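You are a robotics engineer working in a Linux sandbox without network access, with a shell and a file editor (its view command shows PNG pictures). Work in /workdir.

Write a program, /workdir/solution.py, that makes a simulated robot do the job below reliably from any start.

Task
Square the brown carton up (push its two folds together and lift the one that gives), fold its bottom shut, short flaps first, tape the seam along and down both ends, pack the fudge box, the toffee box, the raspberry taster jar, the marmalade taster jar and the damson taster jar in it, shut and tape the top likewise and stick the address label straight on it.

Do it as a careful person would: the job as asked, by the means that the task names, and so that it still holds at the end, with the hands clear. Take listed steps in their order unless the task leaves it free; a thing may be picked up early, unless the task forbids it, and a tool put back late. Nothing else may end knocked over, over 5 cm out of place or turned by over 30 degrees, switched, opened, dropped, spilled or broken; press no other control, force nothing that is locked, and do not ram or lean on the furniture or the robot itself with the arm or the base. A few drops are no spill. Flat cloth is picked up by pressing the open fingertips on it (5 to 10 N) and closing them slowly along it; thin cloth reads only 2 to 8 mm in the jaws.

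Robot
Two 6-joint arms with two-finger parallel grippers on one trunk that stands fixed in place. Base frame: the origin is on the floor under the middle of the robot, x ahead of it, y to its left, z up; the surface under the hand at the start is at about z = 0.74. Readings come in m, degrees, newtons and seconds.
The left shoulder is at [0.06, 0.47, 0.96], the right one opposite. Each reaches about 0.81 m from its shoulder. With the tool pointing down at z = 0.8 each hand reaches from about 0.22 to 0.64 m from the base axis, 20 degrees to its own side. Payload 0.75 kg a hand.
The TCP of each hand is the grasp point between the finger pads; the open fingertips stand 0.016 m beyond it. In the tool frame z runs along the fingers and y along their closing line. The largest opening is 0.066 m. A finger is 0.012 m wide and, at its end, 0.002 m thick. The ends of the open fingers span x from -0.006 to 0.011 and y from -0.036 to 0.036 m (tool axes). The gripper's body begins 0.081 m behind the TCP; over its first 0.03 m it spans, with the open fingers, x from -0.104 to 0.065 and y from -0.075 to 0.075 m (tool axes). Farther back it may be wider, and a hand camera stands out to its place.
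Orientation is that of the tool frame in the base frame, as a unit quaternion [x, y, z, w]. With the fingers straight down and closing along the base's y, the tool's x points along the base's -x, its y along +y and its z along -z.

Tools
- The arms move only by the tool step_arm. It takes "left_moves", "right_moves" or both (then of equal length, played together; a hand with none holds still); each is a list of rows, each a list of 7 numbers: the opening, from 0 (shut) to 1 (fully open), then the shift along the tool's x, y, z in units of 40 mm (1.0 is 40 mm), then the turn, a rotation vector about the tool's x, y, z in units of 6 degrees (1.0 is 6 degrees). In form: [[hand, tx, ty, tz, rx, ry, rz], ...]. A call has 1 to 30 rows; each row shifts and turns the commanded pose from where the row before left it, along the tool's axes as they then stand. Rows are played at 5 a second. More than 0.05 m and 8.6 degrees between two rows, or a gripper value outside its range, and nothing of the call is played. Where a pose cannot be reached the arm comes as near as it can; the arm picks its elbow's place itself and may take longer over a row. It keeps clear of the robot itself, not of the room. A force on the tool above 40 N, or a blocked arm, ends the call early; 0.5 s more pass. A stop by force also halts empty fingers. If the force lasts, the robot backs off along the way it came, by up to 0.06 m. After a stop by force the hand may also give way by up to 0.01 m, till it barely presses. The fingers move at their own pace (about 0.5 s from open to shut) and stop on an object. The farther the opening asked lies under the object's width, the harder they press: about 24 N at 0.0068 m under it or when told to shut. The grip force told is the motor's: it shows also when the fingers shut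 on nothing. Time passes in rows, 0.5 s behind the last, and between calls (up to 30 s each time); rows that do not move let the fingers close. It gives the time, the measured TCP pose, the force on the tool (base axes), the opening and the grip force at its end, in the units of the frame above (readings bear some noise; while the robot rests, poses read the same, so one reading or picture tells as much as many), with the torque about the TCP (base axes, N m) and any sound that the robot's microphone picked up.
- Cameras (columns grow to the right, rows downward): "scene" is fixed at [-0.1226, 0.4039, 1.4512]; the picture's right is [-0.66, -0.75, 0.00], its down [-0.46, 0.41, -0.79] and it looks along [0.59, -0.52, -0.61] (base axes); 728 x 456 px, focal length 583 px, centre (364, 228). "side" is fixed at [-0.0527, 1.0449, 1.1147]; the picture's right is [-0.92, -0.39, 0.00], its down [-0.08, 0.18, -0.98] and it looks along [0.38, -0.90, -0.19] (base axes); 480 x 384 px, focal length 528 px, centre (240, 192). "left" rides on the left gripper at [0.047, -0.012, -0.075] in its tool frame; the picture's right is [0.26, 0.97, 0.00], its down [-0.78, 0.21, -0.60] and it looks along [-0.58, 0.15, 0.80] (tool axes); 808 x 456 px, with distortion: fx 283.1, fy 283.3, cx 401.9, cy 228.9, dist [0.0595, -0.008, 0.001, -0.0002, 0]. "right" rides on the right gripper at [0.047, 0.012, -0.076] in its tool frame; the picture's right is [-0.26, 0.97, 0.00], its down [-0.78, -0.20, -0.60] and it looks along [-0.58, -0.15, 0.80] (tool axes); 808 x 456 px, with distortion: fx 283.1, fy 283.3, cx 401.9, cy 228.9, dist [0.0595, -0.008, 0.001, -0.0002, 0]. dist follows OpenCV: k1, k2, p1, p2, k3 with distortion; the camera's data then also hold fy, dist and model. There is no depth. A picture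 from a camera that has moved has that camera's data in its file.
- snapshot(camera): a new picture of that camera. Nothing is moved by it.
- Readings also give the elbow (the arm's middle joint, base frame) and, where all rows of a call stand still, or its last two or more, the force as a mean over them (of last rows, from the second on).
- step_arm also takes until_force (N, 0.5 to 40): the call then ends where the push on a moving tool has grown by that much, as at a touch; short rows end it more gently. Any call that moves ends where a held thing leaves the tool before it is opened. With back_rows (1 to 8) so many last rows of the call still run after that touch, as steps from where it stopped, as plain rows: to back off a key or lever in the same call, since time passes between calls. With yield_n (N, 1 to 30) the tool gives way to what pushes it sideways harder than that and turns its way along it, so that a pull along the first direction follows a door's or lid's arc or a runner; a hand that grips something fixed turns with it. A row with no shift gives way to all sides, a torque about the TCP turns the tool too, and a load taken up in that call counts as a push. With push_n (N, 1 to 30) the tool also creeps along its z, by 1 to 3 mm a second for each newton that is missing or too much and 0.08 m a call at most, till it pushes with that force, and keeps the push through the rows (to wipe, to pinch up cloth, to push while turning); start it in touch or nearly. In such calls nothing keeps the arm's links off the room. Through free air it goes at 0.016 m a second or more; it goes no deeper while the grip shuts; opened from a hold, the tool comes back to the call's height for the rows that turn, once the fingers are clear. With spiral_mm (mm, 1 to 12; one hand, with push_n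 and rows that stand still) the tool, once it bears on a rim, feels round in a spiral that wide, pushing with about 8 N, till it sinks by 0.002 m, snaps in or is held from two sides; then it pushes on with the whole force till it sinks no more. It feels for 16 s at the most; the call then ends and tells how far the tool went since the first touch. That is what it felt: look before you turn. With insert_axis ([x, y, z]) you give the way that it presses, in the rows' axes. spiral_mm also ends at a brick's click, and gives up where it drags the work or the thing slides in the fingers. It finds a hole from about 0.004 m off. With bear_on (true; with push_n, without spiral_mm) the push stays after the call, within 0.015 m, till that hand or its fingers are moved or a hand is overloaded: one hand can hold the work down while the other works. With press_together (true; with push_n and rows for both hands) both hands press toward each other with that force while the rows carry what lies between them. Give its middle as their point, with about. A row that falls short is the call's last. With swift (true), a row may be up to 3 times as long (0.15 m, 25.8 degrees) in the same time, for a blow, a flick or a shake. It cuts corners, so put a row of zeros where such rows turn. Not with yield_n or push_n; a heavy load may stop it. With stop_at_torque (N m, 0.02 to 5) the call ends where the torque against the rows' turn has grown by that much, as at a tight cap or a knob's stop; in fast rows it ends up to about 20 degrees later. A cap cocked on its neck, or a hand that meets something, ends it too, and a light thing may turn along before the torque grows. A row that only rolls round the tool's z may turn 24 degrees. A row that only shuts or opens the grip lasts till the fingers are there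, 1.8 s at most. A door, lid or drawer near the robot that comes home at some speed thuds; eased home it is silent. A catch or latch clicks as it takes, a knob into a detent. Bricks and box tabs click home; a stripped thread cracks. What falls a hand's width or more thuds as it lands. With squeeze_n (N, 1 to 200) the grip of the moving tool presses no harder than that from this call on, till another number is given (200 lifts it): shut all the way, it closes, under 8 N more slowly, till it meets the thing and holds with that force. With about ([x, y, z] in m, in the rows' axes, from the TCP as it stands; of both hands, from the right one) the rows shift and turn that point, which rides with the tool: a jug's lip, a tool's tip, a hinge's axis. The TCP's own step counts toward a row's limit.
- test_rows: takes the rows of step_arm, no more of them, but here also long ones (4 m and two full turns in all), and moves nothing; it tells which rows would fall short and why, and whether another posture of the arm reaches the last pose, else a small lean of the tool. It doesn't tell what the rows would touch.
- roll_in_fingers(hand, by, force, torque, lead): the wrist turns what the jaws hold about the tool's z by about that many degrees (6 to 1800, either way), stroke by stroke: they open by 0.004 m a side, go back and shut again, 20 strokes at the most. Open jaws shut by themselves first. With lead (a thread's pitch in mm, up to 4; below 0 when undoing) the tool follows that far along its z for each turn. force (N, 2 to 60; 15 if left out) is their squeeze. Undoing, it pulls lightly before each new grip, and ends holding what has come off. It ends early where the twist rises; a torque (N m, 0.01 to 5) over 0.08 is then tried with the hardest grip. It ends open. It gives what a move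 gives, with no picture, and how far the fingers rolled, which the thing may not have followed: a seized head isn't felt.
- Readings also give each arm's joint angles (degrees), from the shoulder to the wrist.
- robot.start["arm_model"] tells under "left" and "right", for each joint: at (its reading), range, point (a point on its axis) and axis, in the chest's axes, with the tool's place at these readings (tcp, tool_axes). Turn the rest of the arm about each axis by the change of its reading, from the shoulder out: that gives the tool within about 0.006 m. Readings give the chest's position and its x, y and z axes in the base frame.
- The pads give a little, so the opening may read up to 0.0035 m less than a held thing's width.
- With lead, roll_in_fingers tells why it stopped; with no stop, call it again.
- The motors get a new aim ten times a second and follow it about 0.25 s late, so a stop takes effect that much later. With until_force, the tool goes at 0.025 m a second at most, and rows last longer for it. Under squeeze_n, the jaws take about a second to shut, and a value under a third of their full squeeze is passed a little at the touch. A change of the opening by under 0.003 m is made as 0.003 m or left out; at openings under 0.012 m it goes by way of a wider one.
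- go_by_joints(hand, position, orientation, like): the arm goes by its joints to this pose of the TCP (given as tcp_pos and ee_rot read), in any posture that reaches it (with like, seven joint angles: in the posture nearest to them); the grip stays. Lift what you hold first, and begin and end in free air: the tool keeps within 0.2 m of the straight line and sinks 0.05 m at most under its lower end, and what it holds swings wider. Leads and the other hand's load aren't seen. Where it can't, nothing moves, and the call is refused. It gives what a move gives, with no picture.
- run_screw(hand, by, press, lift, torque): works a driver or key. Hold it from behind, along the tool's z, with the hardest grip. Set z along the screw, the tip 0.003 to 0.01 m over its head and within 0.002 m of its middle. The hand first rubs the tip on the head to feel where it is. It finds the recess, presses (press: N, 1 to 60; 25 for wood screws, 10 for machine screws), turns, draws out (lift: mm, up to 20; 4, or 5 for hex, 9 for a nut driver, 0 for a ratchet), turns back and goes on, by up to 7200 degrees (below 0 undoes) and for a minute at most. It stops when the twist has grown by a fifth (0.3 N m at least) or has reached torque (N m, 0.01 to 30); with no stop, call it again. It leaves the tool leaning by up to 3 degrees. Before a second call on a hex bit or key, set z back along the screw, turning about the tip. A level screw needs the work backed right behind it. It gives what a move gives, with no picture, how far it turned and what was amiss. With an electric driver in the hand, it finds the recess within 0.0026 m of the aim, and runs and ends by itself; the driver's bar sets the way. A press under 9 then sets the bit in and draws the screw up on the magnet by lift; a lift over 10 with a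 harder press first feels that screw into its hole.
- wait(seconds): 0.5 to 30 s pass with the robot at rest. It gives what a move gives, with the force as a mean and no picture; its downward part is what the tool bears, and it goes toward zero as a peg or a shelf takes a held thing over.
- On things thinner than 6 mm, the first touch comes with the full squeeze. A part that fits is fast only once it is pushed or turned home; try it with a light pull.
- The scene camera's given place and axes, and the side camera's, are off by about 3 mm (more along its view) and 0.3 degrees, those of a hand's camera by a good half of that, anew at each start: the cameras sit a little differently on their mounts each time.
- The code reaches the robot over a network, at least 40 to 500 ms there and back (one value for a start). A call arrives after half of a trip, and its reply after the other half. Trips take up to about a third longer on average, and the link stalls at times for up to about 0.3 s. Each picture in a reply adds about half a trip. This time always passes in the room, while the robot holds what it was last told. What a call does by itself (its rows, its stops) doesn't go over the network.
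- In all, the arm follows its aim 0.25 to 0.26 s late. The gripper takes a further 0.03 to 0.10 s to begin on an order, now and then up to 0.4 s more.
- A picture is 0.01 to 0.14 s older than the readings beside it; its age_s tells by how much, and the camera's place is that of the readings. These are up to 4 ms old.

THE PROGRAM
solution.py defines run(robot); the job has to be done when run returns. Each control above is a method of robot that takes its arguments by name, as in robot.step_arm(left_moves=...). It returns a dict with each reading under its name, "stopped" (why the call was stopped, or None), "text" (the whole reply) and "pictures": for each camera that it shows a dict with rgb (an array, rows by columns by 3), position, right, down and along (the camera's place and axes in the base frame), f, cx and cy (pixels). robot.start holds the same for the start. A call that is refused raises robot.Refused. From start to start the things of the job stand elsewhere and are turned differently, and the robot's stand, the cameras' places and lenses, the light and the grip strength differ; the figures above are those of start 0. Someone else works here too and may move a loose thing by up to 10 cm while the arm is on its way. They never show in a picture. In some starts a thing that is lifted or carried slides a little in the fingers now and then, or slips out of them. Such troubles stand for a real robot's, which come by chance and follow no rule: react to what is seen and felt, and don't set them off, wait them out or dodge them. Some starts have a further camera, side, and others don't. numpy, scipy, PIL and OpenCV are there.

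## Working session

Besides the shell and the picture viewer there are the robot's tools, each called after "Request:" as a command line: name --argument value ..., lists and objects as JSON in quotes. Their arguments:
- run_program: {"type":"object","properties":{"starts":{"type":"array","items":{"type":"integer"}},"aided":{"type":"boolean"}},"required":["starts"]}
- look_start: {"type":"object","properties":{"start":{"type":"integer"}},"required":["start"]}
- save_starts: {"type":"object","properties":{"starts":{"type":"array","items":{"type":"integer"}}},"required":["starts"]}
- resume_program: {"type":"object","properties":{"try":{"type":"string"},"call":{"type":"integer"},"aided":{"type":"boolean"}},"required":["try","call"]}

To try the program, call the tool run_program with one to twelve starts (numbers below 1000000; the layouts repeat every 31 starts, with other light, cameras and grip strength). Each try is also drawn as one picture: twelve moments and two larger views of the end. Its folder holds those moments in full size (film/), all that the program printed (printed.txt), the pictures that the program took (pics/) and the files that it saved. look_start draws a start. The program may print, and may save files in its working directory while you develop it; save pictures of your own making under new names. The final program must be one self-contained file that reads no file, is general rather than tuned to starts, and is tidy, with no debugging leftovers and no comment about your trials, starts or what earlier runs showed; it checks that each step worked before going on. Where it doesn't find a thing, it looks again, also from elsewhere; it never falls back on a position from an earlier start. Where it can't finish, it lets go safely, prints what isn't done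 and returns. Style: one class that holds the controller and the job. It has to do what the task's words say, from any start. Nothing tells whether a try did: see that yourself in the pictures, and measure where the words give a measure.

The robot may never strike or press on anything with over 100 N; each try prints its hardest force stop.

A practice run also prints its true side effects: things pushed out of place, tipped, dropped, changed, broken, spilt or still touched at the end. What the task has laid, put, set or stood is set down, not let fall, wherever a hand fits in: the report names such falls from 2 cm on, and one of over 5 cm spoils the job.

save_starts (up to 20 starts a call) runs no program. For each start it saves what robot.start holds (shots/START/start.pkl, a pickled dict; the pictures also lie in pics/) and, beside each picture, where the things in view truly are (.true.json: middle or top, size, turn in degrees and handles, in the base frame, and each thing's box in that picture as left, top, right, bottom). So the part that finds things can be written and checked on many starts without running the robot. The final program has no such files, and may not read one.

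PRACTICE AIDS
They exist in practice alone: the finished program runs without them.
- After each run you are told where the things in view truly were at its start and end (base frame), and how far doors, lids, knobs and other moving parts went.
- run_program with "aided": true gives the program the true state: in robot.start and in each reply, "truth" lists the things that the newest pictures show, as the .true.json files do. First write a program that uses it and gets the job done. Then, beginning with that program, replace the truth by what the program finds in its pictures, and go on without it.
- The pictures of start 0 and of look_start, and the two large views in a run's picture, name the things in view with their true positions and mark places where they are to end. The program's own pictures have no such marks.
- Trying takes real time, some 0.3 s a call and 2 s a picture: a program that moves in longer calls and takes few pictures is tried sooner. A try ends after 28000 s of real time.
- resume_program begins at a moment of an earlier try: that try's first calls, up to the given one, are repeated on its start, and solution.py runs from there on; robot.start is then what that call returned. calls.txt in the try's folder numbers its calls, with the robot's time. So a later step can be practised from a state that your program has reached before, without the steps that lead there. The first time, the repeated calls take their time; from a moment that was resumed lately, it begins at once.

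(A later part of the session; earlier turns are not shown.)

```bash
cd /workdir; cat src/d_goods.py src/i_pack.py src/k_main.py
```

```text
    # ---------------------------------------------------------------- picking things up and setting them down

    @staticmethod
    def upright_aim(point, heading, tilt, grip):
        """Fingertips at a point with the jaws level; the tool leans toward its camera by the tilt."""
        R = turn(Z, heading) @ frame(-Z, x=-X) @ turn(Y, -tilt)
        return Aim(point - R @ [0.003, 0, TIP], R, grip)

    @staticmethod
    def finger_aim(hand, point, least=0, push=(0, 0, 0), grip=0.0):
        """Fingertips at a point, the tool leaning toward its shoulder by the least tilt, or as the reach needs.

        Leant any further, the pads would not touch."""
        out = unit((point - shoulder(hand)) * [1, 1, 0])
        frames = [frame(out * sin(tilt) - Z * cos(tilt), x=-out - Z) for tilt in range(least, 43, 3)]
        aims = [Aim(point - R @ [0.008, 0, TIP], R, grip, push) for R in frames]
        return max(aims, key=lambda a: min(leeway(inverse(hand, a.p, a.R)), 12) - a.R[2, 2])

    @staticmethod
    def above(hand, aim, up):
        """Higher up, and leant toward the hand's shoulder as far as the reach needs."""
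        axis = np.cross(Z, aim.p - shoulder(hand))
        aims = (shifted(aim, Z * up, R=turn(axis, -tilt) @ aim.R) for tilt in range(0, 40, 2))
        return next((a for a in aims if leeway(inverse(hand, a.p, a.R)) >= 4), shifted(aim, Z * up))

    @staticmethod
    def hover(aim):
        """Drawn back from an aim so that the hand's camera sees the place between the open fingers."""
        return shifted(aim, Z * 0.03 - aim.R[:, 2] * 0.045, grip=1.0)

    def ease(self, hand, aims, blocks):
        """How comfortably a hand takes the aims among the blocks, up to 1; below zero it cannot."""
        qs = [inverse(hand, aim.p, aim.R) for aim in aims]
        slack = min(map(leeway, qs))
        if slack < 2:
            return -1.0
        return min(slack / 15, 1.0, *((self.clearance(hand, q, aim.grip, blocks) - 0.002) / 0.012 for q, aim in zip(qs, aims)))

    def grip_point(self, name, place):
        return np.r_[place, TABLE + self.underlay(name, place) + GOODS[name].size[2] - HOLD]

    def grasp(self, hand, name, place, yaw, tilts, blocks=None):
        """The easiest way for a hand to hold a thing that stands there."""
        good, now, options = GOODS[name], self.aim[hand].R, []
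        for tilt, heading in itertools.product(tilts, range(-180, 180, 15) if good is JAR else (yaw, yaw + 180)):
            aim = self.upright_aim(self.grip_point(name, place), heading, tilt, 1.0)
            ease = self.ease(hand, [aim, shifted(aim, Z * 0.035), shifted(aim, Z * 0.07), self.hover(aim)], blocks or self.obstacles('table', name))
            options.append(Grasp(ease - 0.02 * np.linalg.norm(log(now.T @ aim.R)) - abs(tilt) / 400, hand, aim, heading, tilt))
        return max(options, key=lambda option: option.ease)

    def slot(self, name):
        return GOODS[name].slots[sum(GOODS[other] is GOODS[name] for other in self.packed)]

    def packing_grasp(self, name, place, yaw):
        """The easiest grasp with which a thing can go from there into the open carton."""
        blocks = self.obstacles('table', name)
        if self.keep_out:
            blocks += [moved(block, PACKING, 0, 0.008) for block in carton_model(UPRIGHT, FLARED).blocks]
        return max((self.grasp(h, name, place, yaw, [self.slot(name).tilt], blocks) for h in HANDS), key=lambda grasp: grasp.ease)

    def free_at(self, name, places, yaw, margin, blocks):
        """Whether a thing at each of the places would be that far from all the blocks."""
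        good = GOODS[name]
        ends = np.outer(np.linspace(-0.5, 0.5, 3), turn(Z, yaw)[:, 0]) * (good.size[0] - good.size[1])
        points = np.c_[places, np.full(len(places), TABLE + 0.005)][:, None] + ends
        return gap(points.reshape(-1, 3), blocks).reshape(-1, 3).min(1) > good.size[1] * (0.5 if good is JAR else 0.62) + margin

    def in_the_way(self, name):
        place, yaw = self.places[name]
        return bool(self.keep_out) and not self.free_at(name, place[None], yaw, -0.004, self.keep_out)[0]

    def spots(self, name, hand, yaw, margin):
        """Places for a thing near the hand, on bare table or on the flat carton, the handiest first."""
        spots = GRID[::2, ::2][self.room[::2, ::2] > GOODS[name].size[0] / 2 + 0.02][:, :2]
        reach = np.linalg.norm(spots - shoulder(hand)[:2], axis=1)
        good = self.free_at(name, spots, yaw, margin, self.blocks['carton']) | self.on_flat(spots, 0.06)
        good &= self.free_at(name, spots, yaw, margin, self.obstacles('table', 'carton', name)) & (reach < 0.72) & (reach > 0.24)
        cost = np.linalg.norm(spots - self.places[name][0], axis=1) + np.maximum(reach - 0.45, 0) * 1.5
        return spots[good][np.argsort(cost[good])]

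    def worth(self, name, place, yaw):
        """4 where a thing can wait to be packed, 3 where the left hand, which has more room, can take it,
        2 where the right hand can, and 1 where that can at least touch it."""
        off = not self.keep_out or self.free_at(name, place[None], yaw, 0.008, self.keep_out)[0]
        if off and self.packing_grasp(name, place, yaw).ease > 0.45:
            return 4
        near = np.linalg.norm(place - shoulder('right')[:2]) < 0.68
        return next((worth for worth, h in zip((3, 2), HANDS) if self.grasp(h, name, place, yaw, TILTS).ease > 0.35), int(near))

    def close_in(self, name, hand, tilt):
        """Looks at a thing from above, then from just over it; gives the aim for taking it, unless it has been moved."""
        grasp = self.grasp(hand, name, *self.places[name], [tilt])
        self.check(grasp.ease > 0, f'the {name} cannot be taken where it is')
        aim = grasp.aim
        for near in (False, True):
            self.travel(**{hand: self.hover(aim)})
            if near:
                self.move(0.1, **{hand: shifted(aim, Z * 0.03)})
                self.settle(hand, within=0.003)
            if self.locate(name, hand, from_here=True) > (0.008 if near else 0.015):
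                return None
            place, yaw = self.places[name]
            askew = 0 if GOODS[name] is JAR else (yaw - grasp.heading + 90) % 180 - 90
            aim = self.upright_aim(self.grip_point(name, place), grasp.heading + askew, tilt, 1.0)
        return aim

    def pick(self, name, hand, tilt):
        aim = next(filter(None, (self.close_in(name, hand, tilt) for _ in range(4))), None)
        self.check(aim, f'the {name} does not stay where it is')
        if np.linalg.norm(self.aim[hand].p - aim.p) > 0.05:
            self.travel(**{hand: self.hover(aim)})
        self.move(0.06, **{hand: shifted(aim, Z * 0.022)})
        self.move(0.06, **{hand: aim})
        self.settle(hand, within=0.002)
        self.follow({hand: [aim._replace(grip=0.0)] * 6}, squeeze_n=GOODS[name].squeeze)
        self.check_hold(hand, name)
        thing = self.blocks[name][0]
        self.load[hand] = (shell(*np.outer(thing.half, [-1, 1])) @ thing.R.T + thing.centre - aim.p) @ aim.R
        self.held[hand], self.taken_from[hand] = name, aim._replace(grip=0.0)
        self.move(0.1, **{hand: shifted(self.aim[hand], Z * 0.07)})
        self.check_hold(hand, name)
        self.mark('picked')

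    def check_hold(self, hand, name):
        self.check(abs(self.width(hand) - GOODS[name].size[1]) < 0.006, f'the {name} is not in the fingers')

    def put(self, hand, aim, approach):
        """Sets down what the hand holds, by way of the aims given, and goes back the same way."""
        self.travel(**{hand: approach[0]})
        self.settle(hand, within=0.003)
        self.check_hold(hand, self.held[hand])
        self.move(0.08, **{hand: [*approach[1:], shifted(aim, Z * 0.012)]})
        self.settle(hand, within=0.002)
        self.move(0.04, hold=1, **{hand: aim})
        self.check_hold(hand, self.held[hand])
        self.mark('set')
        opening = min(1.0, self.width(hand) / SPAN + 0.17)
        self.let_go(hand, opening)
        self.move(0.1, **{hand: [a._replace(grip=opening) for a in (shifted(aim, -aim.R[:, 2] * 0.02), *approach[::-1])]})

    def let_go(self, hand, opening):
        self.grip(hand, opening, squeeze_n=200)
        self.held[hand], self.load[hand], self.contact[hand] = None, np.empty((0, 3)), Z * TIP

    def carry(self, name, worth):
        """Takes a thing to a spot of that worth; tells whether there was a way to."""
        for hand in HANDS:
            ease, _, _, _, tilt = self.grasp(hand, name, *self.places[name], TILTS)
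            for yaw in (0, 45, 90, -45)[:(ease > 0.1) * (1 if GOODS[name] is JAR else 4)]:
                spots = self.spots(name, hand, yaw, 0.03 if worth == 4 else 0.015)
                if worth == 4 and self.keep_out:
                    spots = spots[self.free_at(name, spots, yaw, 0.008, self.keep_out)]
                for spot in spots[:40 if worth == 4 else None]:
                    down = self.grasp(hand, name, spot, yaw, [tilt])
                    if down.ease > 0.4 and self.worth(name, spot, yaw) >= worth:
                        self.pick(name, hand, tilt)
                        self.put(hand, down.aim._replace(grip=0.0), [shifted(down.aim, Z * 0.07, grip=0.0)])
                        self.record(name, spot, yaw)
                        return True
        return False

    def drag_aims(self, name, hand, goal):
        """The easiest way for a fingertip on a box to take it to the goal: its ease and its aims.

        It presses near the trailing side, or the box would tip."""
        (start, yaw), (length, width, height) = self.places[name], GOODS[name].size
        axes = turn(Z, yaw)[:2, :2]
        along, across = unit(goal - start) @ axes
        touches = [start + axes @ [end * np.sign(along) * (length / 2 - 0.017), across * (0.008 - width / 2)] for end in (0, 1)]
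        ways = [[self.finger_aim(hand, np.r_[touch + (goal - start) * t, TABLE + height], tilt) for t in np.linspace(0, 1, 4)]
                for touch in touches for tilt in (0, 24, 39)]
        return max(((min(0.5, self.ease(hand, [self.hover(aims[0]), *aims], self.obstacles('table', name))), aims) for aims in ways),
                   key=lambda option: option[0])

    def drag(self, name, worth):
        """Draws a box to a spot of that worth under a fingertip; tells whether there was a way to."""
        (place, yaw), blocks = self.places[name], self.obstacles('table', name)
        if GOODS[name] is JAR or self.on_flat(place):
            return False
        options = [(np.linalg.norm(spot - place), h, spot) for h in HANDS for spot in self.spots(name, h, yaw, 0.008)]
        for far, hand, spot in sorted(options, key=lambda option: option[0]):
            if (0.015 < far < 0.25 and self.free_at(name, np.linspace(place, spot, 12)[2:], yaw, -0.002, blocks).all()
                    and self.worth(name, spot, yaw) >= worth and self.drag_aims(name, hand, spot)[0] > 0):
                break
        else:
            return False
        self.travel(**{hand: self.hover(self.drag_aims(name, hand, spot)[1][0])})
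        if self.locate(name, hand, from_here=True) < 0.01:
            aims, pull = self.drag_aims(name, hand, spot)[1], np.r_[unit(spot - place) * 3.5, -5]
            self.travel(**{hand: shifted(aims[0], Z * 0.03)})
            self.settle(hand, within=0.003)
            self.move(0.05, **{hand: [aims[0], aims[0]._replace(push=-Z * 5), *(aim._replace(push=pull) for aim in aims), aims[-1]]})
            self.move(**{hand: [shifted(aims[-1], Z * 0.02), self.hover(aims[-1])]})
            self.record(name, spot, yaw)
            self.locate(name, hand, from_here=True)
        return True

    def arrange(self, amiss):
        """Moves things until none is amiss, or none of those that are can be moved."""
        for _ in range(16):
            names = sorted(filter(amiss, self.unpacked()), key=lambda name: self.places[name][0][0] - self.places[name][0][1])
            now = {name: min(3, self.worth(name, *self.places[name])) for name in names}
            try:
                if not any(shift(name, worth) for worth in (4, 3, 2, 1) for shift in (self.carry, self.drag) for name in names if worth > now[name]):
                    return
            except Mishap as mishap:
                self.recover(mishap)

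    def unpacked(self):
        return [name for name in GOODS if name not in self.packed]

    def hard_to_pack(self, name):
        return self.in_the_way(name) or self.packing_grasp(name, *self.places[name]).ease < 0.25

    # ---------------------------------------------------------------- packing

    def pack_next(self):
        """The boxes go in first. The hand enters midway between the short flaps and leans to bring a box to the end."""
        due = [name for name in self.unpacked() if GOODS[name] is not JAR] or self.unpacked()
        if all(map(self.hard_to_pack, due)):
            self.arrange(lambda name: name in due and all(map(self.hard_to_pack, due)))
        self.locate_carton()
        grasps = {name: self.packing_grasp(name, *self.places[name]) for name in due}
        name = max(due, key=lambda name: grasps[name].ease)
        hand, (along, across, tilt, lean), (_, width, height) = grasps[name].hand, self.slot(name), GOODS[name].size
        self.pick(name, hand, tilt)
        middle = self.upright_aim(self.on_carton(0 if lean else along, across, -0.035), self.yaw, tilt, 0.0)
        R = turn(self.way(0, 1, 0), lean) @ middle.R
        tips = self.on_carton(along, across, FLOOR + (height - HOLD) * cos(lean) + width / 2 * abs(sin(lean)))
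        self.put(hand, Aim(tips - R @ [0.003, 0, TIP], R, 0.0), [self.above(hand, middle, up) for up in (0.14, 0.09, 0.04, 0)])
        self.packed.append(name)
        del self.blocks[name]
        self.mark('packed')

    # ---------------------------------------------------------------- the job

    def recover(self, mishap):
        """Backs the hands off, puts back what they carry and looks for what they have lost."""
        print(f'Mishap: {mishap}.')
        lost = []
        for hand, name in self.held.items():
            width = GOODS[name].size[1] if name in GOODS else 0.024 if name == 'tape gun' else None
            if width and abs(self.width(hand) - width) > 0.006:
                lost.append(name)
                place = self.pose(hand)[0] if name in GOODS else self.point(hand, gun_in_hand(self.seat)[1])
                self.record(name, place, self.places[name][1])
                self.held[hand] = None
            if not self.held[hand]:
                self.let_go(hand, min(1.0, self.aim[hand].grip + 0.3))
            if self.held[hand] != 'flaps':
                self.back_off(hand)
        for hand, name in self.held.items():
            if name in GOODS:
                self.put(hand, self.taken_from[hand], [shifted(self.taken_from[hand], Z * 0.07)])
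        for name in lost:
            self.locate(name, *(hand for hand in HANDS if not self.held[hand]))

    def back_off(self, hand):
        aim = self.aim[hand]._replace(push=(0, 0, 0))
        away = self.gun_axes[:, 0] if self.held[hand] == 'tape gun' else Z
        back = shifted(aim, -aim.R @ away * 0.015)
        self.move(0.08, **{hand: [back, self.above(hand, back, 0.05)] if aim.p[2] < 0.97 else back})

    def attempt(self, step, tries=3):
        for _ in range(tries - 1):
            try:
                return step()
            except Mishap as mishap:
                self.recover(mishap)
        return step()

    def prepare(self):
        self.choose_workplace()
        self.slide_flat()
        self.keep_out = [self.workplace]
        self.arrange(self.hard_to_pack)
        if any(map(self.hard_to_pack, GOODS)):
            self.keep_out.append(slab((0, 1), (-1, 0), (TABLE, 1)))     # the right hand's side is too crowded
            self.arrange(self.hard_to_pack)

    def square_up(self):
        self.slide_flat()
        self.open_flat()

    def turn_upright(self):
        self.locate_carton()
        if abs(self.yaw) > 8 or abs(self.rim[1] - self.turning[1]) > 0.02:
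            self.square_on()
            self.locate_carton()
            self.check(abs(self.yaw) < 8, 'the carton does not face the hands')
        self.turn_over()

    def pack(self):
        while self.unpacked():
            self.attempt(self.pack_next, 5)

    def withdraw(self):
        self.travel(**{h: self.rest_aim(h) for h in HANDS})

    def give_up(self, mishap):
        """Sets down what the hands hold and takes them clear, as far as they will go."""
        self.held['left'] = None if self.held['left'] == 'flaps' else self.held['left']
        for step in (lambda: self.recover(mishap), lambda: self.held['right'] and self.return_gun(), self.withdraw):
            with contextlib.suppress(Mishap, self.robot.Refused):
                step()

    def steps(self):
        return [('finding the things', self.study), ('making room', self.prepare), ('squaring the carton up', self.square_up),
                ('standing it on end', self.stand_up), ('shutting and taping its bottom', self.seal),
                ('turning it upright', self.turn_upright), ('opening its top', self.flare), ('packing', self.pack),
                ('shutting and taping its top', self.seal), ('sticking the label on', self.stick_label),
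                ('taking the hands clear', self.withdraw)]

    def work(self):
        steps = self.steps()
        for number, (_, step) in enumerate(steps):
            try:
                self.attempt(step)
            except (Mishap, self.robot.Refused) as mishap:
                self.give_up(mishap)
                print('Not done:', ', '.join(task for task, _ in steps[number:]) + '.')
                return
        print('The carton is packed, taped and labelled.')


def run(robot):
    Job(robot).work()
```

```bash
cd /workdir; cat src/e_carton.py src/f_shut.py
```

```text
    # ---------------------------------------------------------------- squaring the carton up

    def choose_workplace(self):
        """The carton is squared up and turned as far to the left as it takes to keep the right hand off the gun."""
        def room(left):
            self.turning = PACKING + [0, left]
            self.squaring = self.turning - [0, WIDTH / 2]
            poses = self.fold_aims(2, apart=0.014, flat=(self.squaring, 0)), self.clamp_aims(np.r_[self.turning, TUBE_GRIP], 0, 90, apart=0.03)
            return min(0.6, self.ease('right', [pose['right'] for pose in poses], self.blocks['tape gun']))
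        room(max(np.arange(0, 0.135, 0.01), key=room))
        self.workplace = slab((0, 0.51), (-1, self.turning[1] + 0.37), (TABLE, 1))

    def clear_workplace(self):
        """Takes the goods off the place where the carton is worked on, and off its way there."""
        place, yaw = self.places['carton']
        way = [moved(BULK['carton'][0], place + (self.squaring - place) * t, yaw * (1 - t)) for t in np.linspace(0.3, 1, 4)]
        self.keep_out = [self.workplace, *way]
        self.arrange(self.in_the_way)
        self.check(not any(map(self.in_the_way, GOODS)), 'there is no room to work on the carton')

    def press_aims(self, t, height, force=0.0, grip=0.0):
        """A fingertip of each hand on the flat carton, so far along its way to where it is squared up."""
        place, yaw = self.places['carton']
        middle, along = np.r_[place + (self.squaring - place) * t, TABLE + height], turn(Z, yaw * (1 - t)) @ Y
        return {h: self.finger_aim(h, middle + along * spread, 0, -Z * force, grip) for h, spread in zip(HANDS, self.spread)}

    def choose_spread(self):
        """Sets the fingertips on the flat carton as far apart as the things round it allow."""
        def ease(spread):
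            self.spread = spread
            poses = [self.press_aims(t, 0.008) for t in (0, 0.5, 1)] + [self.press_aims(t, 0.1, grip=1.0) for t in (0, 1)]
            return min(0.6, *(self.ease(h, [pose[h] for pose in poses], self.obstacles('table', 'carton')) for h in HANDS))
        self.spread = max(((0.13, -0.13), (0.15, -0.1), (0.11, -0.15), (0.16, -0.07)), key=ease)

    def slide_flat(self):
        for _ in range(5):
            self.clear_workplace()
            self.choose_spread()
            self.travel(**self.press_aims(0, 0.1, grip=1.0))
            if self.locate('carton', *HANDS, from_here=True) > 0.015:
                continue
            place, yaw = self.places['carton']
            if np.linalg.norm(place - self.squaring) > 0.012 or abs(yaw) > 3:
                self.move(**self.press_aims(0, 0.03))
                self.sweep(0.08, [self.press_aims(0, 0.008), self.press_aims(0, 0.008, 7)], hold=1)
                self.sweep(0.08, [self.press_aims(t, 0.008, 7) for t in (0.33, 0.67, 1)], hold=1)
                self.sweep(0.15, [self.press_aims(1, 0.008), self.press_aims(1, 0.03), self.press_aims(1, 0.1, grip=1.0)])
                self.record('carton', self.squaring, 0)
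                self.locate('carton', *HANDS, from_here=True)
                place, yaw = self.places['carton']
            if np.linalg.norm(place - self.squaring) < 0.015 and abs(yaw) < 4:
                return
        raise Mishap('the flat carton does not come to its place')

    def fold_aims(self, opened, force=0.0, apart=0.0, up=0.0, flat=None):
        """One edge of each hand's shut fingertips on a fold of the carton, which is opened by so many degrees.

        The right fold rises until its wall stands; from there on, the left one does."""
        right, left = min(opened, 84), max(0, opened - 84)
        folds = {'left': LENGTH * np.array([0, cos(left), sin(left)]), 'right': WIDTH * np.array([0, -cos(right), sin(right)])}
        tools = {'left': (frame([0, -sin(45), -cos(45)], x=-X), [0.003, -0.002, TIP]),
                 'right': (frame([0, sin(38), -cos(38)], x=-Y), [-0.004, 0, TIP])}
        place, yaw = flat or self.places['carton']
        R, line, aims = turn(Z, yaw), unit(folds['left'] - folds['right']), {}
        down = {'left': np.interp(opened, [50, 84], [0.25, 0]), 'right': np.interp(opened, [2, 12], [0.25, 0])}
        for h, (axes, edge) in tools.items():
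            point = folds[h] + [0, (WIDTH - LENGTH) / 2 + SIDE[h] * apart, TABLE + BOARD + up + self.level[h]] - axes @ edge
            aims[h] = Aim(np.r_[place, 0] + R @ point, R @ axes, 0.0, -force * (SIDE[h] * R @ line + down[h] * Z))
        return aims

    def bend(self, first, last, force):
        self.sweep(0.07, [self.fold_aims(angle, force(angle)) for angle in np.linspace(first, last, 2 + int(abs(last - first) / 5))])

    def open_flat(self):
        """Pushes the folds together, lifts the one that gives, and bends the creases well past square."""
        def force(angle):
            return np.interp(angle, [2, 15, 50, 90], [17, 15, 10, 7])
        self.level = dict.fromkeys(HANDS, 0.0)
        self.travel(**self.fold_aims(2, apart=0.014, up=0.04))
        self.settle(*HANDS, within=0.003)
        down = self.fold_aims(2, apart=0.014, up=-0.005)
        self.sweep(0.04, [down, {h: aim._replace(push=-Z * 3) for h, aim in down.items()}], hold=1)
        tips = np.array([[x, y, TIP] for x in (-0.004, 0.01) for y in (-0.002, 0.002)])
        self.level = {h: np.clip(min(self.point(h, tip)[2] for tip in tips) - TABLE, -0.005, 0.005) for h in HANDS}
        self.mark('touched')
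        self.sweep(0.03, [self.fold_aims(2, apart=0.014), self.fold_aims(2, apart=-0.002), self.fold_aims(2, 17)], hold=1)
        self.mark('pushed')
        self.bend(2, 12, force)
        self.bend(12, 50, force)
        self.mark('half')
        if abs(np.linalg.norm(self.point('left', Z * TIP) - self.point('right', Z * TIP)) - 0.328) > 0.018:
            self.bend(50, 2, lambda angle: 8)
            self.move(0.05, **self.fold_aims(2, apart=0.02, up=0.01))
            raise Mishap('the carton did not open')
        self.bend(50, 84, force)
        self.bend(84, 132, force)
        self.move(hold=8, **self.fold_aims(132, 7))
        self.mark('bent')
        self.bend(132, 90, lambda angle: np.interp(angle, [90, 132], [2, 6]))
        self.move(0.05, **self.fold_aims(76, apart=0.02, up=0.003))
        self.move(**self.fold_aims(76, apart=0.06, up=0.03))
        place, yaw = self.places['carton']
        self.record_tube(place + turn(Z, yaw)[:2, 1] * WIDTH * (0.5 - cos(82)), yaw, 82)
        self.mark('tube')

    def record_tube(self, place, yaw, opened):
        self.places['tube'], self.opened = (place, yaw), opened
        self.blocks['carton'] = [moved(block, place, yaw, 0.006) for block in tube_model(opened).blocks]

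    def locate_tube(self):
        place, yaw = self.places['tube']
        found, views = self.find('carton', tube_model(self.opened), np.r_[place, TABLE + 0.1], yaw, 15, HANDS)
        for _ in range(2):
            self.opened = likeliest(views, tube_model, range(50, 112, 2), found)
            found = fit(views, tube_model(self.opened), (*found.place, found.yaw), (0.008, 0.025, 3), 0.005)
        self.record_tube(found.place, found.yaw, self.opened)

    def stand_up(self):
        """Clamps the tube by its short walls, which squares it, and stands it on its top flaps."""
        self.locate_tube()
        place, yaw = self.places['tube']
        middle = np.r_[place + turn(Z, yaw)[:2, 1] * WIDTH / 2 * cos(self.opened), TUBE_GRIP]
        aloft, slant = np.r_[self.turning, 0.925], 0.04 * abs(cos(self.opened))
        down = np.r_[self.turning, UPSIDE_DOWN - DEPTH / 2] + X * (TUBE_GRIP - TABLE - WIDTH / 2 - BOARD)
        self.travel(**self.clamp_aims(middle + Z * 0.02, yaw, 90, apart=0.03 + slant))
        self.sweep(0.05, [self.clamp_aims(middle, yaw, 90, apart=0.02 + slant), self.clamp_aims(middle, yaw, 90)])
        self.move(hold=1, **self.clamp_aims(middle, yaw, 90, force=10))
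        self.check_clamp()
        self.mark('tube clamped')
        self.sweep(0.08, [self.clamp_aims(aloft, 0, pitch, force=10) for pitch in (90, 120, 150, 180)])
        self.check_clamp()
        self.move(0.08, **self.clamp_aims(down + Z * 0.015, 0, 180, force=10))
        self.move(0.04, hold=1, **self.clamp_aims(down, 0, 180, force=10))
        self.sweep(0.05, [self.clamp_aims(down, 0, 180), self.clamp_aims(down, 0, 180, apart=0.04)])
        self.record_carton(np.r_[self.turning, UPSIDE_DOWN], 0, **dict.fromkeys(FLAPS, 0))
        self.mark('stood')

    def check_clamp(self):
        span = np.linalg.norm(self.point('left', Z * TIP) - self.point('right', Z * TIP))
        self.check(abs(span - LENGTH - 2 * BOARD) < 0.016, 'the carton is not between the hands')

    def clamp_aims(self, centre, yaw, pitch, leans=(0, 0), apart=0.0, force=0.0):
        """Open fingertips on both short walls; at pitch 0 they are level and the hand cameras face down."""
        aims, along = {}, turn(Z, yaw) @ Y
        for h, lean in zip(HANDS, leans):
            s = SIDE[h]
            R = turn(Z, yaw) @ turn(Y, pitch) @ turn(X, s * lean) @ frame(-s * Y, x=-Z)
            tips = centre + s * along * (LENGTH / 2 + BOARD + apart + 0.007 * abs(sin(lean)))
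            aims[h] = Aim(tips - R @ [0.003, 0, TIP], R, 1.0, -s * along * force)
        return aims

    def on_carton(self, along, across, up):
        """A point given from the middle of the carton's rim: along the seam, across it and up."""
        return self.rim + turn(Z, self.yaw) @ [across, along, up]

    def tool(self, tilt_across, tilt_along, heading):
        """Tool axes in the carton's frame: pointing down, turned by the heading, then leant toward +x and +y."""
        lean = np.radians([-tilt_along, tilt_across, 0])
        return turn(Z, self.yaw) @ exp(lean) @ turn(Z, heading) @ frame(-Z, x=-X)

    def on_flap(self, flap, angle, radius, aside=0.0):
        """A point on the outer face of a flap that is folded in by the angle, and the face's normal."""
        out, half, sunk = FLAPS[flap]
        along, normal = Z * cos(angle) - out * sin(angle), out * cos(angle) + Z * sin(angle)
        point = out * half - Z * sunk + along * radius + normal * BOARD + np.abs(np.cross(Z, out)) * aside
        return self.rim + turn(Z, self.yaw) @ point, turn(Z, self.yaw) @ normal

    def push_aim(self, flap, angle, radius, aside, R, grip, force=0.0):
        """The foremost corner of the fingertips on a flap, with their middle at that radius."""
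        point, normal = self.on_flap(flap, angle, radius, aside)
        corners = np.array([[x, y * (grip * SPAN / 2 + 0.002), 0] for x in (-0.007, 0.007) for y in (-1, 1)]) @ R.T
        return Aim(point - R @ [0.003, 0, TIP] - normal * (corners @ normal).min(), R, grip, -force * normal)

    def pull_aim(self, flap, angle, radius, aside, R, force=0.0):
        """Open fingers astride a flap, the tip of the outer one on it."""
        point, normal = self.on_flap(flap, angle, radius, aside)
        outer = np.sign(R[:, 1] @ turn(Z, self.yaw) @ FLAPS[flap][0])
        return Aim(point - R @ [0.003, outer * SPAN / 2, TIP], R, 1.0, -force * normal)

    def pinch_aim(self, flap, angle, radius, aside, R, grip, push=(0, 0, 0)):
        """Fingers on both faces of a flap and turned with it; R is for the upright flap."""
        point, normal = self.on_flap(flap, angle, radius, aside)
        R = turn(np.cross(turn(Z, self.yaw) @ FLAPS[flap][0], Z), angle) @ R
        return Aim(point - normal * BOARD / 2 - R @ [0.003, 0, TIP], R, grip, push)

    def sweep(self, speed, poses, **more):
        """Both hands through a list of aims for the two."""
        return self.move(speed, **{h: [pose[h] for pose in poses] for h in HANDS}, **more)

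    def way(self, along, across, up):
        return turn(Z, self.yaw) @ [across, along, up]

    # ---------------------------------------------------------------- folding the flaps shut

    def shut_short_flaps(self):
        """Both are bent well past level; then the right hand's open fingers hold the two down."""
        def both(angle, force=0.0):
            lean = np.interp(angle, [0, 90, 135], [35, 32, 19])
            return {h: self.push_aim(h, angle, 0.046, 0, self.tool(-5, SIDE[h] * lean, 0), 0.0, force) for h in HANDS}
        self.travel(**{h: shifted(aim, Z * 0.05) for h, aim in both(-25).items()})
        self.sweep(0.1, [both(-25), both(-12)])
        self.settle(*HANDS)
        self.mark('at short flaps')
        self.sweep(0.05, [both(0), *[both(angle, 5) for angle in range(15, 91, 15)]])
        self.mark('short')
        self.sweep(0.05, [both(angle, 5) for angle in (105, 120, 131)], hold=2)
        self.mark('short2')
        self.sweep(0.08, [both(110, 2), both(85), both(60)])
        self.mark('short3')
        R = self.tool(10, -10, 0)
        hold = Aim(self.on_carton(0.007, 0.01, -0.018) - R @ [0.003, 0, TIP], R, 1.0)
        self.move(left=shifted(self.aim['left'], self.way(0.07, 0, 0.03)), right=shifted(hold, Z * 0.05))
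        self.settle('right')
        self.move(0.05, right=[hold._replace(push=-Z * 2), hold._replace(push=-Z * 6)])
        self.record_carton(self.rim, self.yaw, left=90, right=90)
        self.mark('handed over')
        self.check(0 < self.behind('right')[2] + 0.006 < 0.022, 'the short flaps have not come down')

    def shut_near_flap(self, crease, lean):
        """The left hand breaks the crease with a pinch; the right one takes over and presses the flap down.

        It bears down all the while, or the carton would tip away."""
        aside = self.way(0.06, 0, 0.015)

        def pinch(angle, grip, force=0):
            return self.pinch_aim('near', angle, 0.054, 0.073, self.tool(0, lean, 90), grip, -Z * force)

        def push(angle, force=0, down=0):
            aim = self.push_aim('near', angle, 0.06, -0.025, self.tool(np.interp(angle, [30, 90], [-42, -22]), -20, -80), 0.0, force)
            return aim._replace(push=aim.push - Z * down)
        self.travel(left=shifted(pinch(0, 0.8), aside))
        self.move(0.08, left=pinch(0, 0.8))
        self.settle('left')
        self.grip('left', 0)
        self.mark('pinched')
        self.check(self.width('left') > 0.0012, 'the flap is not in the fingers')
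        self.move(0.05, left=[pinch(a, 0, 4) for a in np.linspace(0, crease, 7)[1:]])
        self.mark('creased')
        right = self.aim['right']._replace(push=(0, 0, 0))
        self.move(0.1, right=[shifted(right, Z * 0.02), shifted(right, Z * 0.1), shifted(push(crease - 6), Z * 0.05), push(crease - 14)])
        self.move(0.05, hold=1, right=[push(crease - 2), push(crease, 4, 4)], left=[self.aim['left'], pinch(crease, 0)])
        self.mark('taken over')
        self.grip('left', 0.2)
        self.move(0.1, left=shifted(pinch(crease, 0.2), aside))
        self.move(0.05, hold=1, right=[push(crease + 10, 5, 4), push(75, 6, 4), push(90, 16)])
        self.record_carton(self.rim, self.yaw, near=90)
        self.mark('near shut')
        self.check_shut('right')

    def check_shut(self, hand):
        """A fingertip that has pressed a flap shut rests on it at the height of the rim."""
        behind = self.behind(hand)
        self.check(abs(behind[2] - 0.002) < 0.008 and np.linalg.norm(behind) < 0.015, 'a flap has not come down')

    def shut_far_flap(self):
        """The left hand draws the last flap in and ends astride the seam."""
        def pull(angle, radius, force=0, down=0):
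            aim = self.pull_aim('far', angle, radius, 0.06, self.tool(max(0, -angle) * 0.4, 25, -90), force)
            return aim._replace(push=aim.push - Z * down)
        self.travel(left=shifted(pull(-18, 0.056), Z * 0.05))
        self.move(0.08, left=pull(-15, 0.056))
        self.mark('at far')
        self.move(0.05, left=[pull(0, 0.056), pull(15, 0.054, 6, 4), pull(45, 0.05, 7, 3), pull(70, 0.047, 8), pull(90, 0.042, 12)])
        self.move(0.08, left=self.aim['left']._replace(push=-Z * 16),
                  right=shifted(self.aim['right'], self.way(-0.04, -0.04, 0.07), push=(0, 0, 0)))
        self.record_carton(self.rim, self.yaw, far=90)
        self.mark('shut')
        self.check_shut('left')

    def shut(self):
        self.raise_flaps()
        self.shift_carton()
        self.shut_short_flaps()
        self.shut_near_flap(*((40, 60) if self.packed else (54, 70)))
        self.shut_far_flap()
```

```bash
cd /workdir; cat src/g_tape.py src/h_turn.py src/j_label.py
```

```text
    # ---------------------------------------------------------------- taping

    def hold_gun(self, twist=0.0):
        self.gun_axes, origin = gun_in_hand(np.r_[twist, self.seat[1:]])
        self.contact['right'], self.load['right'] = origin + self.gun_axes @ ROLLER, origin + GUN @ self.gun_axes.T

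    def see_gun(self):
        """Measures by the hand's own camera how the gun lies in the fingers; tells whether it can be used so."""
        self.check_gun()
        (view,), (p, R) = self.pictures('right'), self.pose('right')
        view = view._replace(position=R.T @ (view.position - p), axes=R.T @ view.axes, clear=np.ones_like(view.clear))
        model, doubt = raised(MODELS['tape gun'], -GUN_MIDDLE), np.array([5, 0, 1, 100, 5]) * 1e-4
        fits = [refine([view], model, gun_in_hand, np.array([0, droop, slide, 0, 0.0]), (16, 8, 3), doubt)
                for droop in (0, 8) for slide in (-8, 0, 8)]
        self.seat, edges = max(fits, key=lambda pair: pair[1])
        self.debug('seat', self.seat.round(1), round(edges, 2))
        self.hold_gun()
        return edges > 0.15 and -6 < self.seat[1] < 14 and self.seat[2] > -20

    def check_gun(self):
        self.check(0.019 < self.width('right') < 0.029, 'the tape gun is not in the fingers')

    def over_gun(self, up, grip):
        """The hand above the gun's place. It tilts as it rises, or its wrist would come straight."""
        home = self.gun_home
        return Aim(home.p + Z * up, turn(np.cross(Z, home.p - shoulder('right')), -up * 130) @ home.R, grip)

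    @staticmethod
    def gun_grasp(place, yaw):
        tool = frame([sin(GUN_TILT), 0, -cos(GUN_TILT)], x=X)
        grasps = [Aim(np.r_[place, GUN_MIDDLE] + turn(Z, yaw) @ HANDLE, turn(Z, yaw + askew) @ tool, 0.9) for askew in (0, -3, 3, -6, -9, 6)]
        return max(grasps, key=lambda aim: min(6, leeway(inverse('right', aim.p, aim.R))))

    def take_gun(self):
        for _ in range(4):
            for up in (0.07, 0.035):
                self.gun_home = self.gun_grasp(*self.places['tape gun'])
                self.travel(right=self.over_gun(up, 1.0))
                if self.locate('tape gun', 'right', from_here=True) > 0.012:
                    break
            else:
                break
        self.gun_home, self.gun_place = self.gun_grasp(*self.places['tape gun']), self.gun_place or self.places['tape gun']
        self.travel(right=self.over_gun(0.035, 0.9))
        self.move(0.08, right=self.gun_home)
        self.settle('right')
        self.grip('right', 0)
        self.check_gun()
        self.held['right'], self.gun_width, self.seat = 'tape gun', self.width('right'), np.zeros(5)
        self.hold_gun()
        self.move(0.08, right=self.over_gun(0.08, 0.0))
        self.mark('gun taken')

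    def gun_aim(self, along, up, lean):
        """The roller's middle over the seam; a positive lean points the nose along it."""
        R = turn(Z, self.yaw) @ turn(X, lean) @ np.column_stack([-Z, -Y, -X]) @ self.gun_axes.T
        return Aim(self.on_carton(along, 0, up) - R @ self.contact['right'], R, 0.0)

    def dab(self, stretch, harder):
        """Presses the roller on place after place; rolled under load, the gun would slip.

        It still twists a little, and prises the jaws apart by as much."""
        normal, across = self.way(np.sign(stretch.along), 0, 0) if stretch.along else -Z, self.way(0, 1, 0)
        press, sense, sunk, aside = self.way(stretch.along, 0, -stretch.down) * harder, -1 if stretch.along < 0 else 1, 0.0, 0.0
        for place in stretch.places:
            for _ in range(3):
                aim = shifted(self.gun_aim(*place), normal * sunk + across * aside, push=press / 12)
                self.move(0.05, hold=2, right=[aim, aim, aim._replace(push=press)])
                self.note(place)
                self.check_gun()
                meant = aim.p + aim.R @ self.contact['right'] - across * aside
                self.hold_gun(sense * 6.5 * max(0.0, (self.width('right') - self.gun_width) * 1000 - 0.1) ** 0.72)
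                astray = self.point('right', self.contact['right']) - meant
                sunk, aside = np.clip(sunk + astray @ normal, -0.015, 0.01), np.clip(aside - astray @ across / 2, -0.012, 0.012)
                self.move(right=aim)
                if abs(astray @ normal) < 0.004 and abs(astray[2]) < 0.009:
                    break
        self.move(0.05, right=shifted(self.aim['right'], -normal * 0.008, push=(0, 0, 0)))

    def tape_stretch(self, stretch):
        """Dabs until the tape has been heard to come off the roll as often as it should."""
        self.move(0.05, right=[self.gun_aim(*place) for place in stretch.way])
        for harder in (1, 1.15, 1.3):
            self.check(self.see_gun(), 'the tape gun has slipped in the fingers')
            self.move(0.05, right=self.gun_aim(*stretch.way[-1]))
            self.settle('right')
            self.rips = 0
            self.dab(stretch, harder)
            self.debug('rips', self.rips, 'of', stretch.rips)
            if self.rips >= stretch.rips - (harder > 1.2):
                return
        self.return_gun()
        raise Mishap('the tape does not stick')

    def hold_flaps(self, aim):
        self.held['left'], self.weight = 'flaps', aim
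        self.move(0.08, left=aim)

    def beside_seam(self, force=0.0):
        return self.push_aim('far', 90, 0.02, 0.03, self.tool(32, 10, 0), 0.0, force)

    def step_aside(self):
        """The left hand leaves the seam, which the tape now holds, and steadies the carton by its far flap."""
        left, beside = self.weight._replace(push=(0, 0, 0)), self.beside_seam()
        self.move(left=[left, shifted(left, self.way(0.03, 0, 0.04)), shifted(left, self.way(0.03, 0.08, 0.04)), shifted(beside, Z * 0.04), beside])
        self.hold_flaps(self.beside_seam(10))

    def tape_on(self):
        """Tapes the stretches that are left: up the first end, along the top and down the last end."""
        self.hold_flaps(self.weight)
        if self.held['right'] and not self.see_gun():
            self.return_gun()
        if not self.held['right']:
            self.take_gun()
            self.check(self.see_gun(), 'the tape gun has slipped in the fingers')
        along, up, lean = self.untaped[0].way[0]
        self.travel(right=self.gun_aim(along, up + 0.025 * (up > 0), lean))
        while self.untaped:
            if len(self.untaped) == 2 and self.weight.grip:
                self.step_aside()
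            self.tape_stretch(self.untaped[0])
            self.mark(f'stretch {len(self.untaped)}')
            self.untaped.pop(0)

    def return_gun(self):
        """Lays the gun down where it was; its nose touches first, and it turns level in the fingers."""
        if not self.held['right']:
            self.take_gun()
        self.gun_home = self.gun_grasp(*self.gun_place)
        self.travel(right=self.over_gun(0.08, 0.0))
        self.see_gun()
        slid = self.gun_home.R @ self.gun_axes @ X * self.seat[2] / 1000 * [1, 1, 0]
        self.move(0.08, right=shifted(self.over_gun(0.04, 0.0), slid))
        self.settle('right')
        self.move(0.03, right=shifted(self.gun_home, slid, grip=0.0), hold=2)
        self.mark('gun down')
        self.let_go('right', 0.8)
        self.record('tape gun', *self.gun_place)
        self.move(0.08, right=self.over_gun(0.07, 1.0))
        self.check(self.locate('tape gun', 'right', from_here=True) < 0.03, 'the tape gun is not in its place')

    def tape(self):
        try:
            self.attempt(self.tape_on, 4)
            self.move(0.08, right=[self.gun_aim(*place) for place in ((END + 0.02, -0.02, -50), (END + 0.035, 0.04, -15), (0.1, 0.08, 0))])
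            self.hold_gun()
        finally:
            self.held['left'] = None
        left = self.weight._replace(push=(0, 0, 0))
        self.move(left=[left, shifted(left, self.way(0, 0.02, 0.06))])

    def taped_share(self):
        """How much of the seam the tape is seen to cover; its colour is deeper than the board's."""
        views = self.locate_carton()
        points = [[self.on_carton(along, across, 0.002) for along in np.linspace(-0.095, 0.095, 12)] for across in (-0.01, 0.01, -0.05, 0.05)]
        saturation = top_view(views, np.array(points))[1]
        return np.mean(saturation[:2].min(0) - saturation[2:].max(0) > 0.1)

    def seal(self):
        """Folds the upper flaps shut, unless tape holds them already, and tapes what is left of the seam."""
        if self.held['right']:
            self.return_gun()
        share = self.taped_share() if self.flaps['far'] == 90 else 0
        if share < 0.15:
            self.locate_carton(*LONG)
            self.shut()
            self.untaped, self.weight = list(STRETCHES), self.aim['left']
            self.mark('seal')
        elif self.untaped or share < 0.7:
            self.travel(left=shifted(self.beside_seam(), Z * 0.04))
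            self.untaped, self.weight = self.untaped or list(STRETCHES), self.beside_seam(10)
        if self.untaped:
            self.tape()
        self.attempt(self.return_gun)
        self.check(self.taped_share() >= 0.7, 'the tape does not cover the seam')
        self.mark('taped')

    # ---------------------------------------------------------------- turning the carton

    def square_on(self):
        """Turns the standing carton until its short walls face the hands, and pushes it to where it is turned over."""
        wall, steep = self.rim - Z * 0.06, (56, 50)
        self.travel(**self.clamp_aims(wall + Z * 0.03, self.yaw, 0, steep, 0.04))
        self.move(0.08, **self.clamp_aims(wall, self.yaw, 0, steep, 0.012))
        self.sweep(0.08, [self.clamp_aims(wall, yaw, 0, steep, force=3) for yaw in (self.yaw, *np.linspace(self.yaw, 0, 6))], hold=1)
        wall[1] = self.turning[1]
        self.move(0.08, hold=1, **self.clamp_aims(wall, 0, 0, steep, force=3))
        self.sweep(0.08, [self.clamp_aims(wall, 0, 0, steep), self.clamp_aims(wall + Z * 0.02, 0, 0, steep, 0.04)])
        self.record_carton(wall + Z * 0.06, 0)
        self.mark('square on')

    def turn_over(self):
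        """Clamps the taped carton by its short walls, rolls it in the air and sets it down for packing."""
        wall, yaw, high = self.rim - Z * 0.068, self.yaw, 0.905
        aloft, down = np.r_[PACKING + (self.turning - PACKING) / 2, high], np.r_[PACKING, TABLE + 0.071]
        self.travel(**self.clamp_aims(wall + Z * 0.02, yaw, 180, (-8, -8), 0.04))
        self.move(0.08, **self.clamp_aims(wall, yaw, 180, (-8, -8), 0.012))
        self.settle(*HANDS)
        self.sweep(0.04, [self.clamp_aims(wall, yaw, 180, (-8, -8), force=force) for force in (0, 11)], hold=1)
        self.check_clamp()
        self.mark('clamped')
        self.sweep(0.08, [self.clamp_aims(wall + Z * 0.03, yaw, 180, (-4, -4), force=11), self.clamp_aims(aloft, 0, 180, force=11)])
        self.mark('aloft')
        self.sweep(0.08, [self.clamp_aims(aloft, 0, pitch, force=11) for pitch in (135, 90, 45, 0)])
        self.mark('rolled')
        self.move(0.08, **self.clamp_aims(down + Z * 0.015, 0, 0, (6, 6), force=11))
        self.settle(*HANDS)
        self.move(0.03, hold=1, **self.clamp_aims(down, 0, 0, (8, 8), force=11))
        self.mark('down')
        self.sweep(0.05, [self.clamp_aims(down, 0, 0, (8, 8)), self.clamp_aims(down + Z * 0.02, 0, 0, (15, 15), 0.035)])
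        self.record_carton(np.r_[PACKING, UPRIGHT], 0, **dict.fromkeys(FLAPS, 0))
        self.keep_out = []
        self.mark('upright')

    def astride(self, angles, inner, force=0.0):
        """A hand astride each long flap; the pad of its inner finger bends it out, or that of the outer one in."""
        aims = {}
        for h, flap, angle in zip(HANDS, LONG, angles):
            R, out = self.tool(0, SIDE[h] * 33, -SIDE[h] * 90), turn(Z, self.yaw) @ FLAPS[flap][0]
            on_edge = angle > 0 if inner else angle < 0
            point, normal = self.on_flap(flap, angle, FLAP if on_edge else 0.06, SIDE[h] * 0.018)
            point = point - normal * BOARD * inner + R[:, 2] * (FLAP - 0.06) * on_edge
            side = np.sign(R[:, 1] @ out) * (-1 if inner else 1)
            aims[h] = Aim(point - R @ [0.003, side * 0.6 * SPAN / 2, TIP], R, 0.6, normal * force * (1 if inner else -1))
        return aims

    def long_angles(self):
        return np.array([self.flaps[flap] for flap in LONG])

    def bend_flaps(self, goal, rest):
        """Bends both long flaps out (below zero) or in to the goal, from which they spring back to the rest."""
        now, out, sense = self.long_angles(), goal < 0, np.sign(goal)
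        before = self.astride(now - sense * 13, out) if out else self.astride(now, out)
        before = {h: shifted(a, (a.p - self.rim) * [0.1, 0.1, 0] * (not out)) for h, a in before.items()}
        self.travel(**{h: shifted(aim, Z * 0.05) for h, aim in before.items()})
        self.move(0.08, **before)
        self.settle(*HANDS, within=0.003)
        self.mark('astride')
        steps = np.linspace(now, (goal, goal), 7)
        self.sweep(0.05, [self.astride(now, out), *[self.astride(angles, out, 4.5) for angles in steps[1:]]], hold=3)
        self.mark('bent flaps')
        self.sweep(0.08, [self.astride([goal - sense * 12] * 2, out), self.astride([rest - sense * 13] * 2, out)])
        self.move(**{h: shifted(self.aim[h], Z * 0.05) for h in HANDS})
        self.record_carton(self.rim, self.yaw, **dict.fromkeys(LONG, rest))
        self.locate_carton(*LONG)

    def flare(self):
        """Folds both long flaps out of the hands' way."""
        self.locate_carton(*LONG)
        if self.long_angles().max() > -35:
            self.bend_flaps(-85, FLARED['far'])
        self.check(self.long_angles().max() <= -35, 'the flaps do not stay open')

    def raise_flaps(self):
        """Brings both long flaps upright."""
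        if self.long_angles().max() > 15:
            self.bend_flaps(-24, 0)
        if self.long_angles().min() < -15:
            self.bend_flaps(22, 0)
        self.check(np.abs(self.long_angles()).max() <= 15, 'the flaps do not stand upright')

    def long_flaps(self, grip):
        return {h: self.pinch_aim(flap, 0, 0.055, SIDE[h] * 0.018, self.tool(0, SIDE[h] * 33, -SIDE[h] * 90), grip)
                for h, flap in zip(HANDS, LONG)}

    def shift_carton(self):
        """Brings the carton to where the gun reaches its seam."""
        for tolerance in (1, 1, 1.5, 2):
            if np.linalg.norm(self.rim[:2] - TAPING) < 0.01 * tolerance and abs(self.yaw - TAPING_YAW) < 2 * tolerance:
                return
            self.draw_carton()
            self.locate_carton()
        raise Mishap('the carton does not come to its place')

    def draw_carton(self):
        """Draws it by its long flaps."""
        self.travel(**{h: shifted(aim, Z * 0.05) for h, aim in self.long_flaps(0.8).items()})
        self.settle(*HANDS, within=0.003)
        self.move(0.08, **self.long_flaps(0.8))
        start, first, poses = self.rim, self.yaw, []
        self.settle(*HANDS)
        self.move(hold=3, **self.long_flaps(0.0))
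        self.mark('gripped')
        self.check(min(map(self.width, HANDS)) > 0.0012, 'a flap is not in the fingers')
        for t in np.linspace(0, 1, 7):
            self.rim, self.yaw = start + np.r_[TAPING - start[:2], 0] * t, first + (TAPING_YAW - first) * t
            poses.append(self.long_flaps(0.0))
        self.sweep(0.08, [{h: shifted(a, Z * 0.003) for h, a in pose.items()} for pose in poses] + poses[-1:])
        self.settle(*HANDS)
        self.move(hold=2, **self.long_flaps(0.6))
        self.move(**{h: shifted(self.aim[h], Z * 0.05) for h in HANDS})
        self.record_carton(self.rim, self.yaw)
        self.mark('shifted')

    # ---------------------------------------------------------------- the label

    @staticmethod
    def label_aim(bend, yaw, grip, swing, side):
        """The left hand on the label's near third, which it turns up; `bend` is where that third ends."""
        along = turn(Z, yaw) @ frame([cos(30), 0, -sin(30)], x=Y)
        R = along @ turn(Y, swing) @ np.diag([side, side, 1])
        return Aim(bend - along[:, 2] * 0.018 - R @ [0.003, 0, TIP], R, grip)

    def peel_aims(self, swing, side):
        """Before the label, at it, and drawing it off."""
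        place, yaw = self.places['label']
        along = turn(Z, yaw) @ X
        at = self.label_aim(np.r_[place, FEEDER - 0.003] - along * LABEL[0] / 6, yaw, 0.55, swing, side)
        return [shifted(at, Z * 0.05 - along * 0.045), shifted(at, Z * 0.004 - along * 0.03), at,
                *(shifted(at, Z * up - along * back, grip=0.0) for back, up in ((0.02, 0.02), (0.05, 0.06), (0.07, 0.11)))]

    def lay_aims(self, swing, side):
        """The hanging label comes down on the far flap, then sinks flat about its far edge; last, the hand draws back."""
        free, slopes = LABEL[0] * 2 / 3, np.linspace(47, 0, 5)
        bends = [self.on_carton(free * cos(slope) - LABEL[0] / 2, 0.036, 0.003 + free * sin(slope)) for slope in slopes]
        aims = [self.label_aim(bend, self.yaw - 90, 0.0, swing, side) for bend in (bends[0] + Z * 0.04, *bends)]
        return [*aims, shifted(aims[-1], aims[-1].R[:, 2] * [-0.055, -0.055, -0.03], grip=0.25)]

    def label_ease(self, swing, side):
        ease = min(self.ease('left', self.peel_aims(swing, side), self.obstacles('label')),
                   self.ease('left', self.lay_aims(swing, side), self.obstacles('carton')), 0.7)
        return ease - abs(swing) / 250 + side / 20

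    def make_room(self):
        """Pushes the carton away from the label as far as the left hand needs to take that."""
        rim, options = self.rim, []
        for way in (0, 0.03, 0.05, 0.07):
            self.record_carton(rim - self.way(0, way, 0), self.yaw)
            options += [(self.label_ease(*swing) - way * 3, way) for swing in SWINGS]
        self.record_carton(rim, self.yaw)
        way, touch = max(options)[1], self.push_aim('far', 0, -0.03, 0, self.tool(25, 20, 0), 1.0)
        if way:
            self.travel(left=shifted(touch, self.way(0, 0.02, 0.06)))
            self.move(0.06, hold=1, left=[shifted(touch, self.way(0, 0.015, 0)), touch, shifted(touch, -self.way(0, way, 0), push=-self.way(0, 4, 0))])
            self.move(left=[shifted(touch, self.way(0, 0.02 - way, up)) for up in (0, 0.06)])
            self.record_carton(rim - self.way(0, way, 0), self.yaw)
            self.locate_carton()
            self.debug('DBG nudged', way)

    def press_label(self, along, force=0.0, up=0.0):
        R = self.tool(0, -15, 90)
        return Aim(self.on_carton(along, 0.036, 0.002 + up) - R @ [0.003, 0, TIP], R, 0.7, -Z * force)

    def stick_label(self):
        self.locate('label', 'left')
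        self.locate_carton()
        self.make_room()
        swing, side = max(SWINGS, key=lambda swing: self.label_ease(*swing))
        self.debug('swing', swing, side, round(self.label_ease(swing, side), 2))
        above, before, at, *peel = self.peel_aims(swing, side)
        self.travel(left=above)
        self.move(0.08, left=before)
        self.settle('left')
        self.move(0.05, left=at)
        self.settle('left')
        self.mark('at label')
        self.grip('left', 0)
        self.held['left'] = 'address label'
        self.load['left'] = shell((-0.04, 0.04), (-0.03, 0.03), (TIP, 0.11), 0.04)
        self.move(0.04, left=peel)
        self.mark('peeled')
        above, *laying, back = self.lay_aims(swing, side)
        self.travel(left=above)
        self.settle('left')
        self.move(0.04, left=laying)
        self.settle('left')
        self.load['left'] = np.empty((0, 3))
        self.mark('laid')
        self.travel(right=self.press_label(-0.038, up=0.04))
        for along in (-0.038, -0.005):
            self.move(0.05, hold=2, right=[self.press_label(along, up=0.015), self.press_label(along), self.press_label(along, 8)])
            if along < -0.01:
                self.move(0.05, right=[self.press_label(along), self.press_label(along, up=0.015)])
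        self.let_go('left', 0.25)
        self.move(0.03, left=back)
        self.travel(left=self.rest_aim('left'))
        self.move(0.05, hold=2, right=[self.press_label(*stop) for stop in ((-0.005,), (-0.005, 0, 0.012), (0.04, 0, 0.012), (0.04,), (0.04, 8))])
        self.move(0.08, right=[self.press_label(0.04), self.press_label(0.04, up=0.06)])
        self.mark('labelled')
        self.check_label()

    def check_label(self):
        self.locate_carton()
        middle = self.on_carton(0, 0.036, 0.002)
        found, _ = self.find('address label', label_model(middle[2]), middle, self.yaw - 90, 25, HANDS, from_here=True)
        self.debug('DBG label', np.round(turn(Z, self.yaw)[:2, :2].T @ (found.place - middle[:2]) * 1000), round(found.yaw - self.yaw + 90, 1))
        if abs(found.yaw - self.yaw + 90) > 8 or np.linalg.norm(found.place - middle[:2]) > 0.03:
            print('The label is on, but it does not sit straight.')
```

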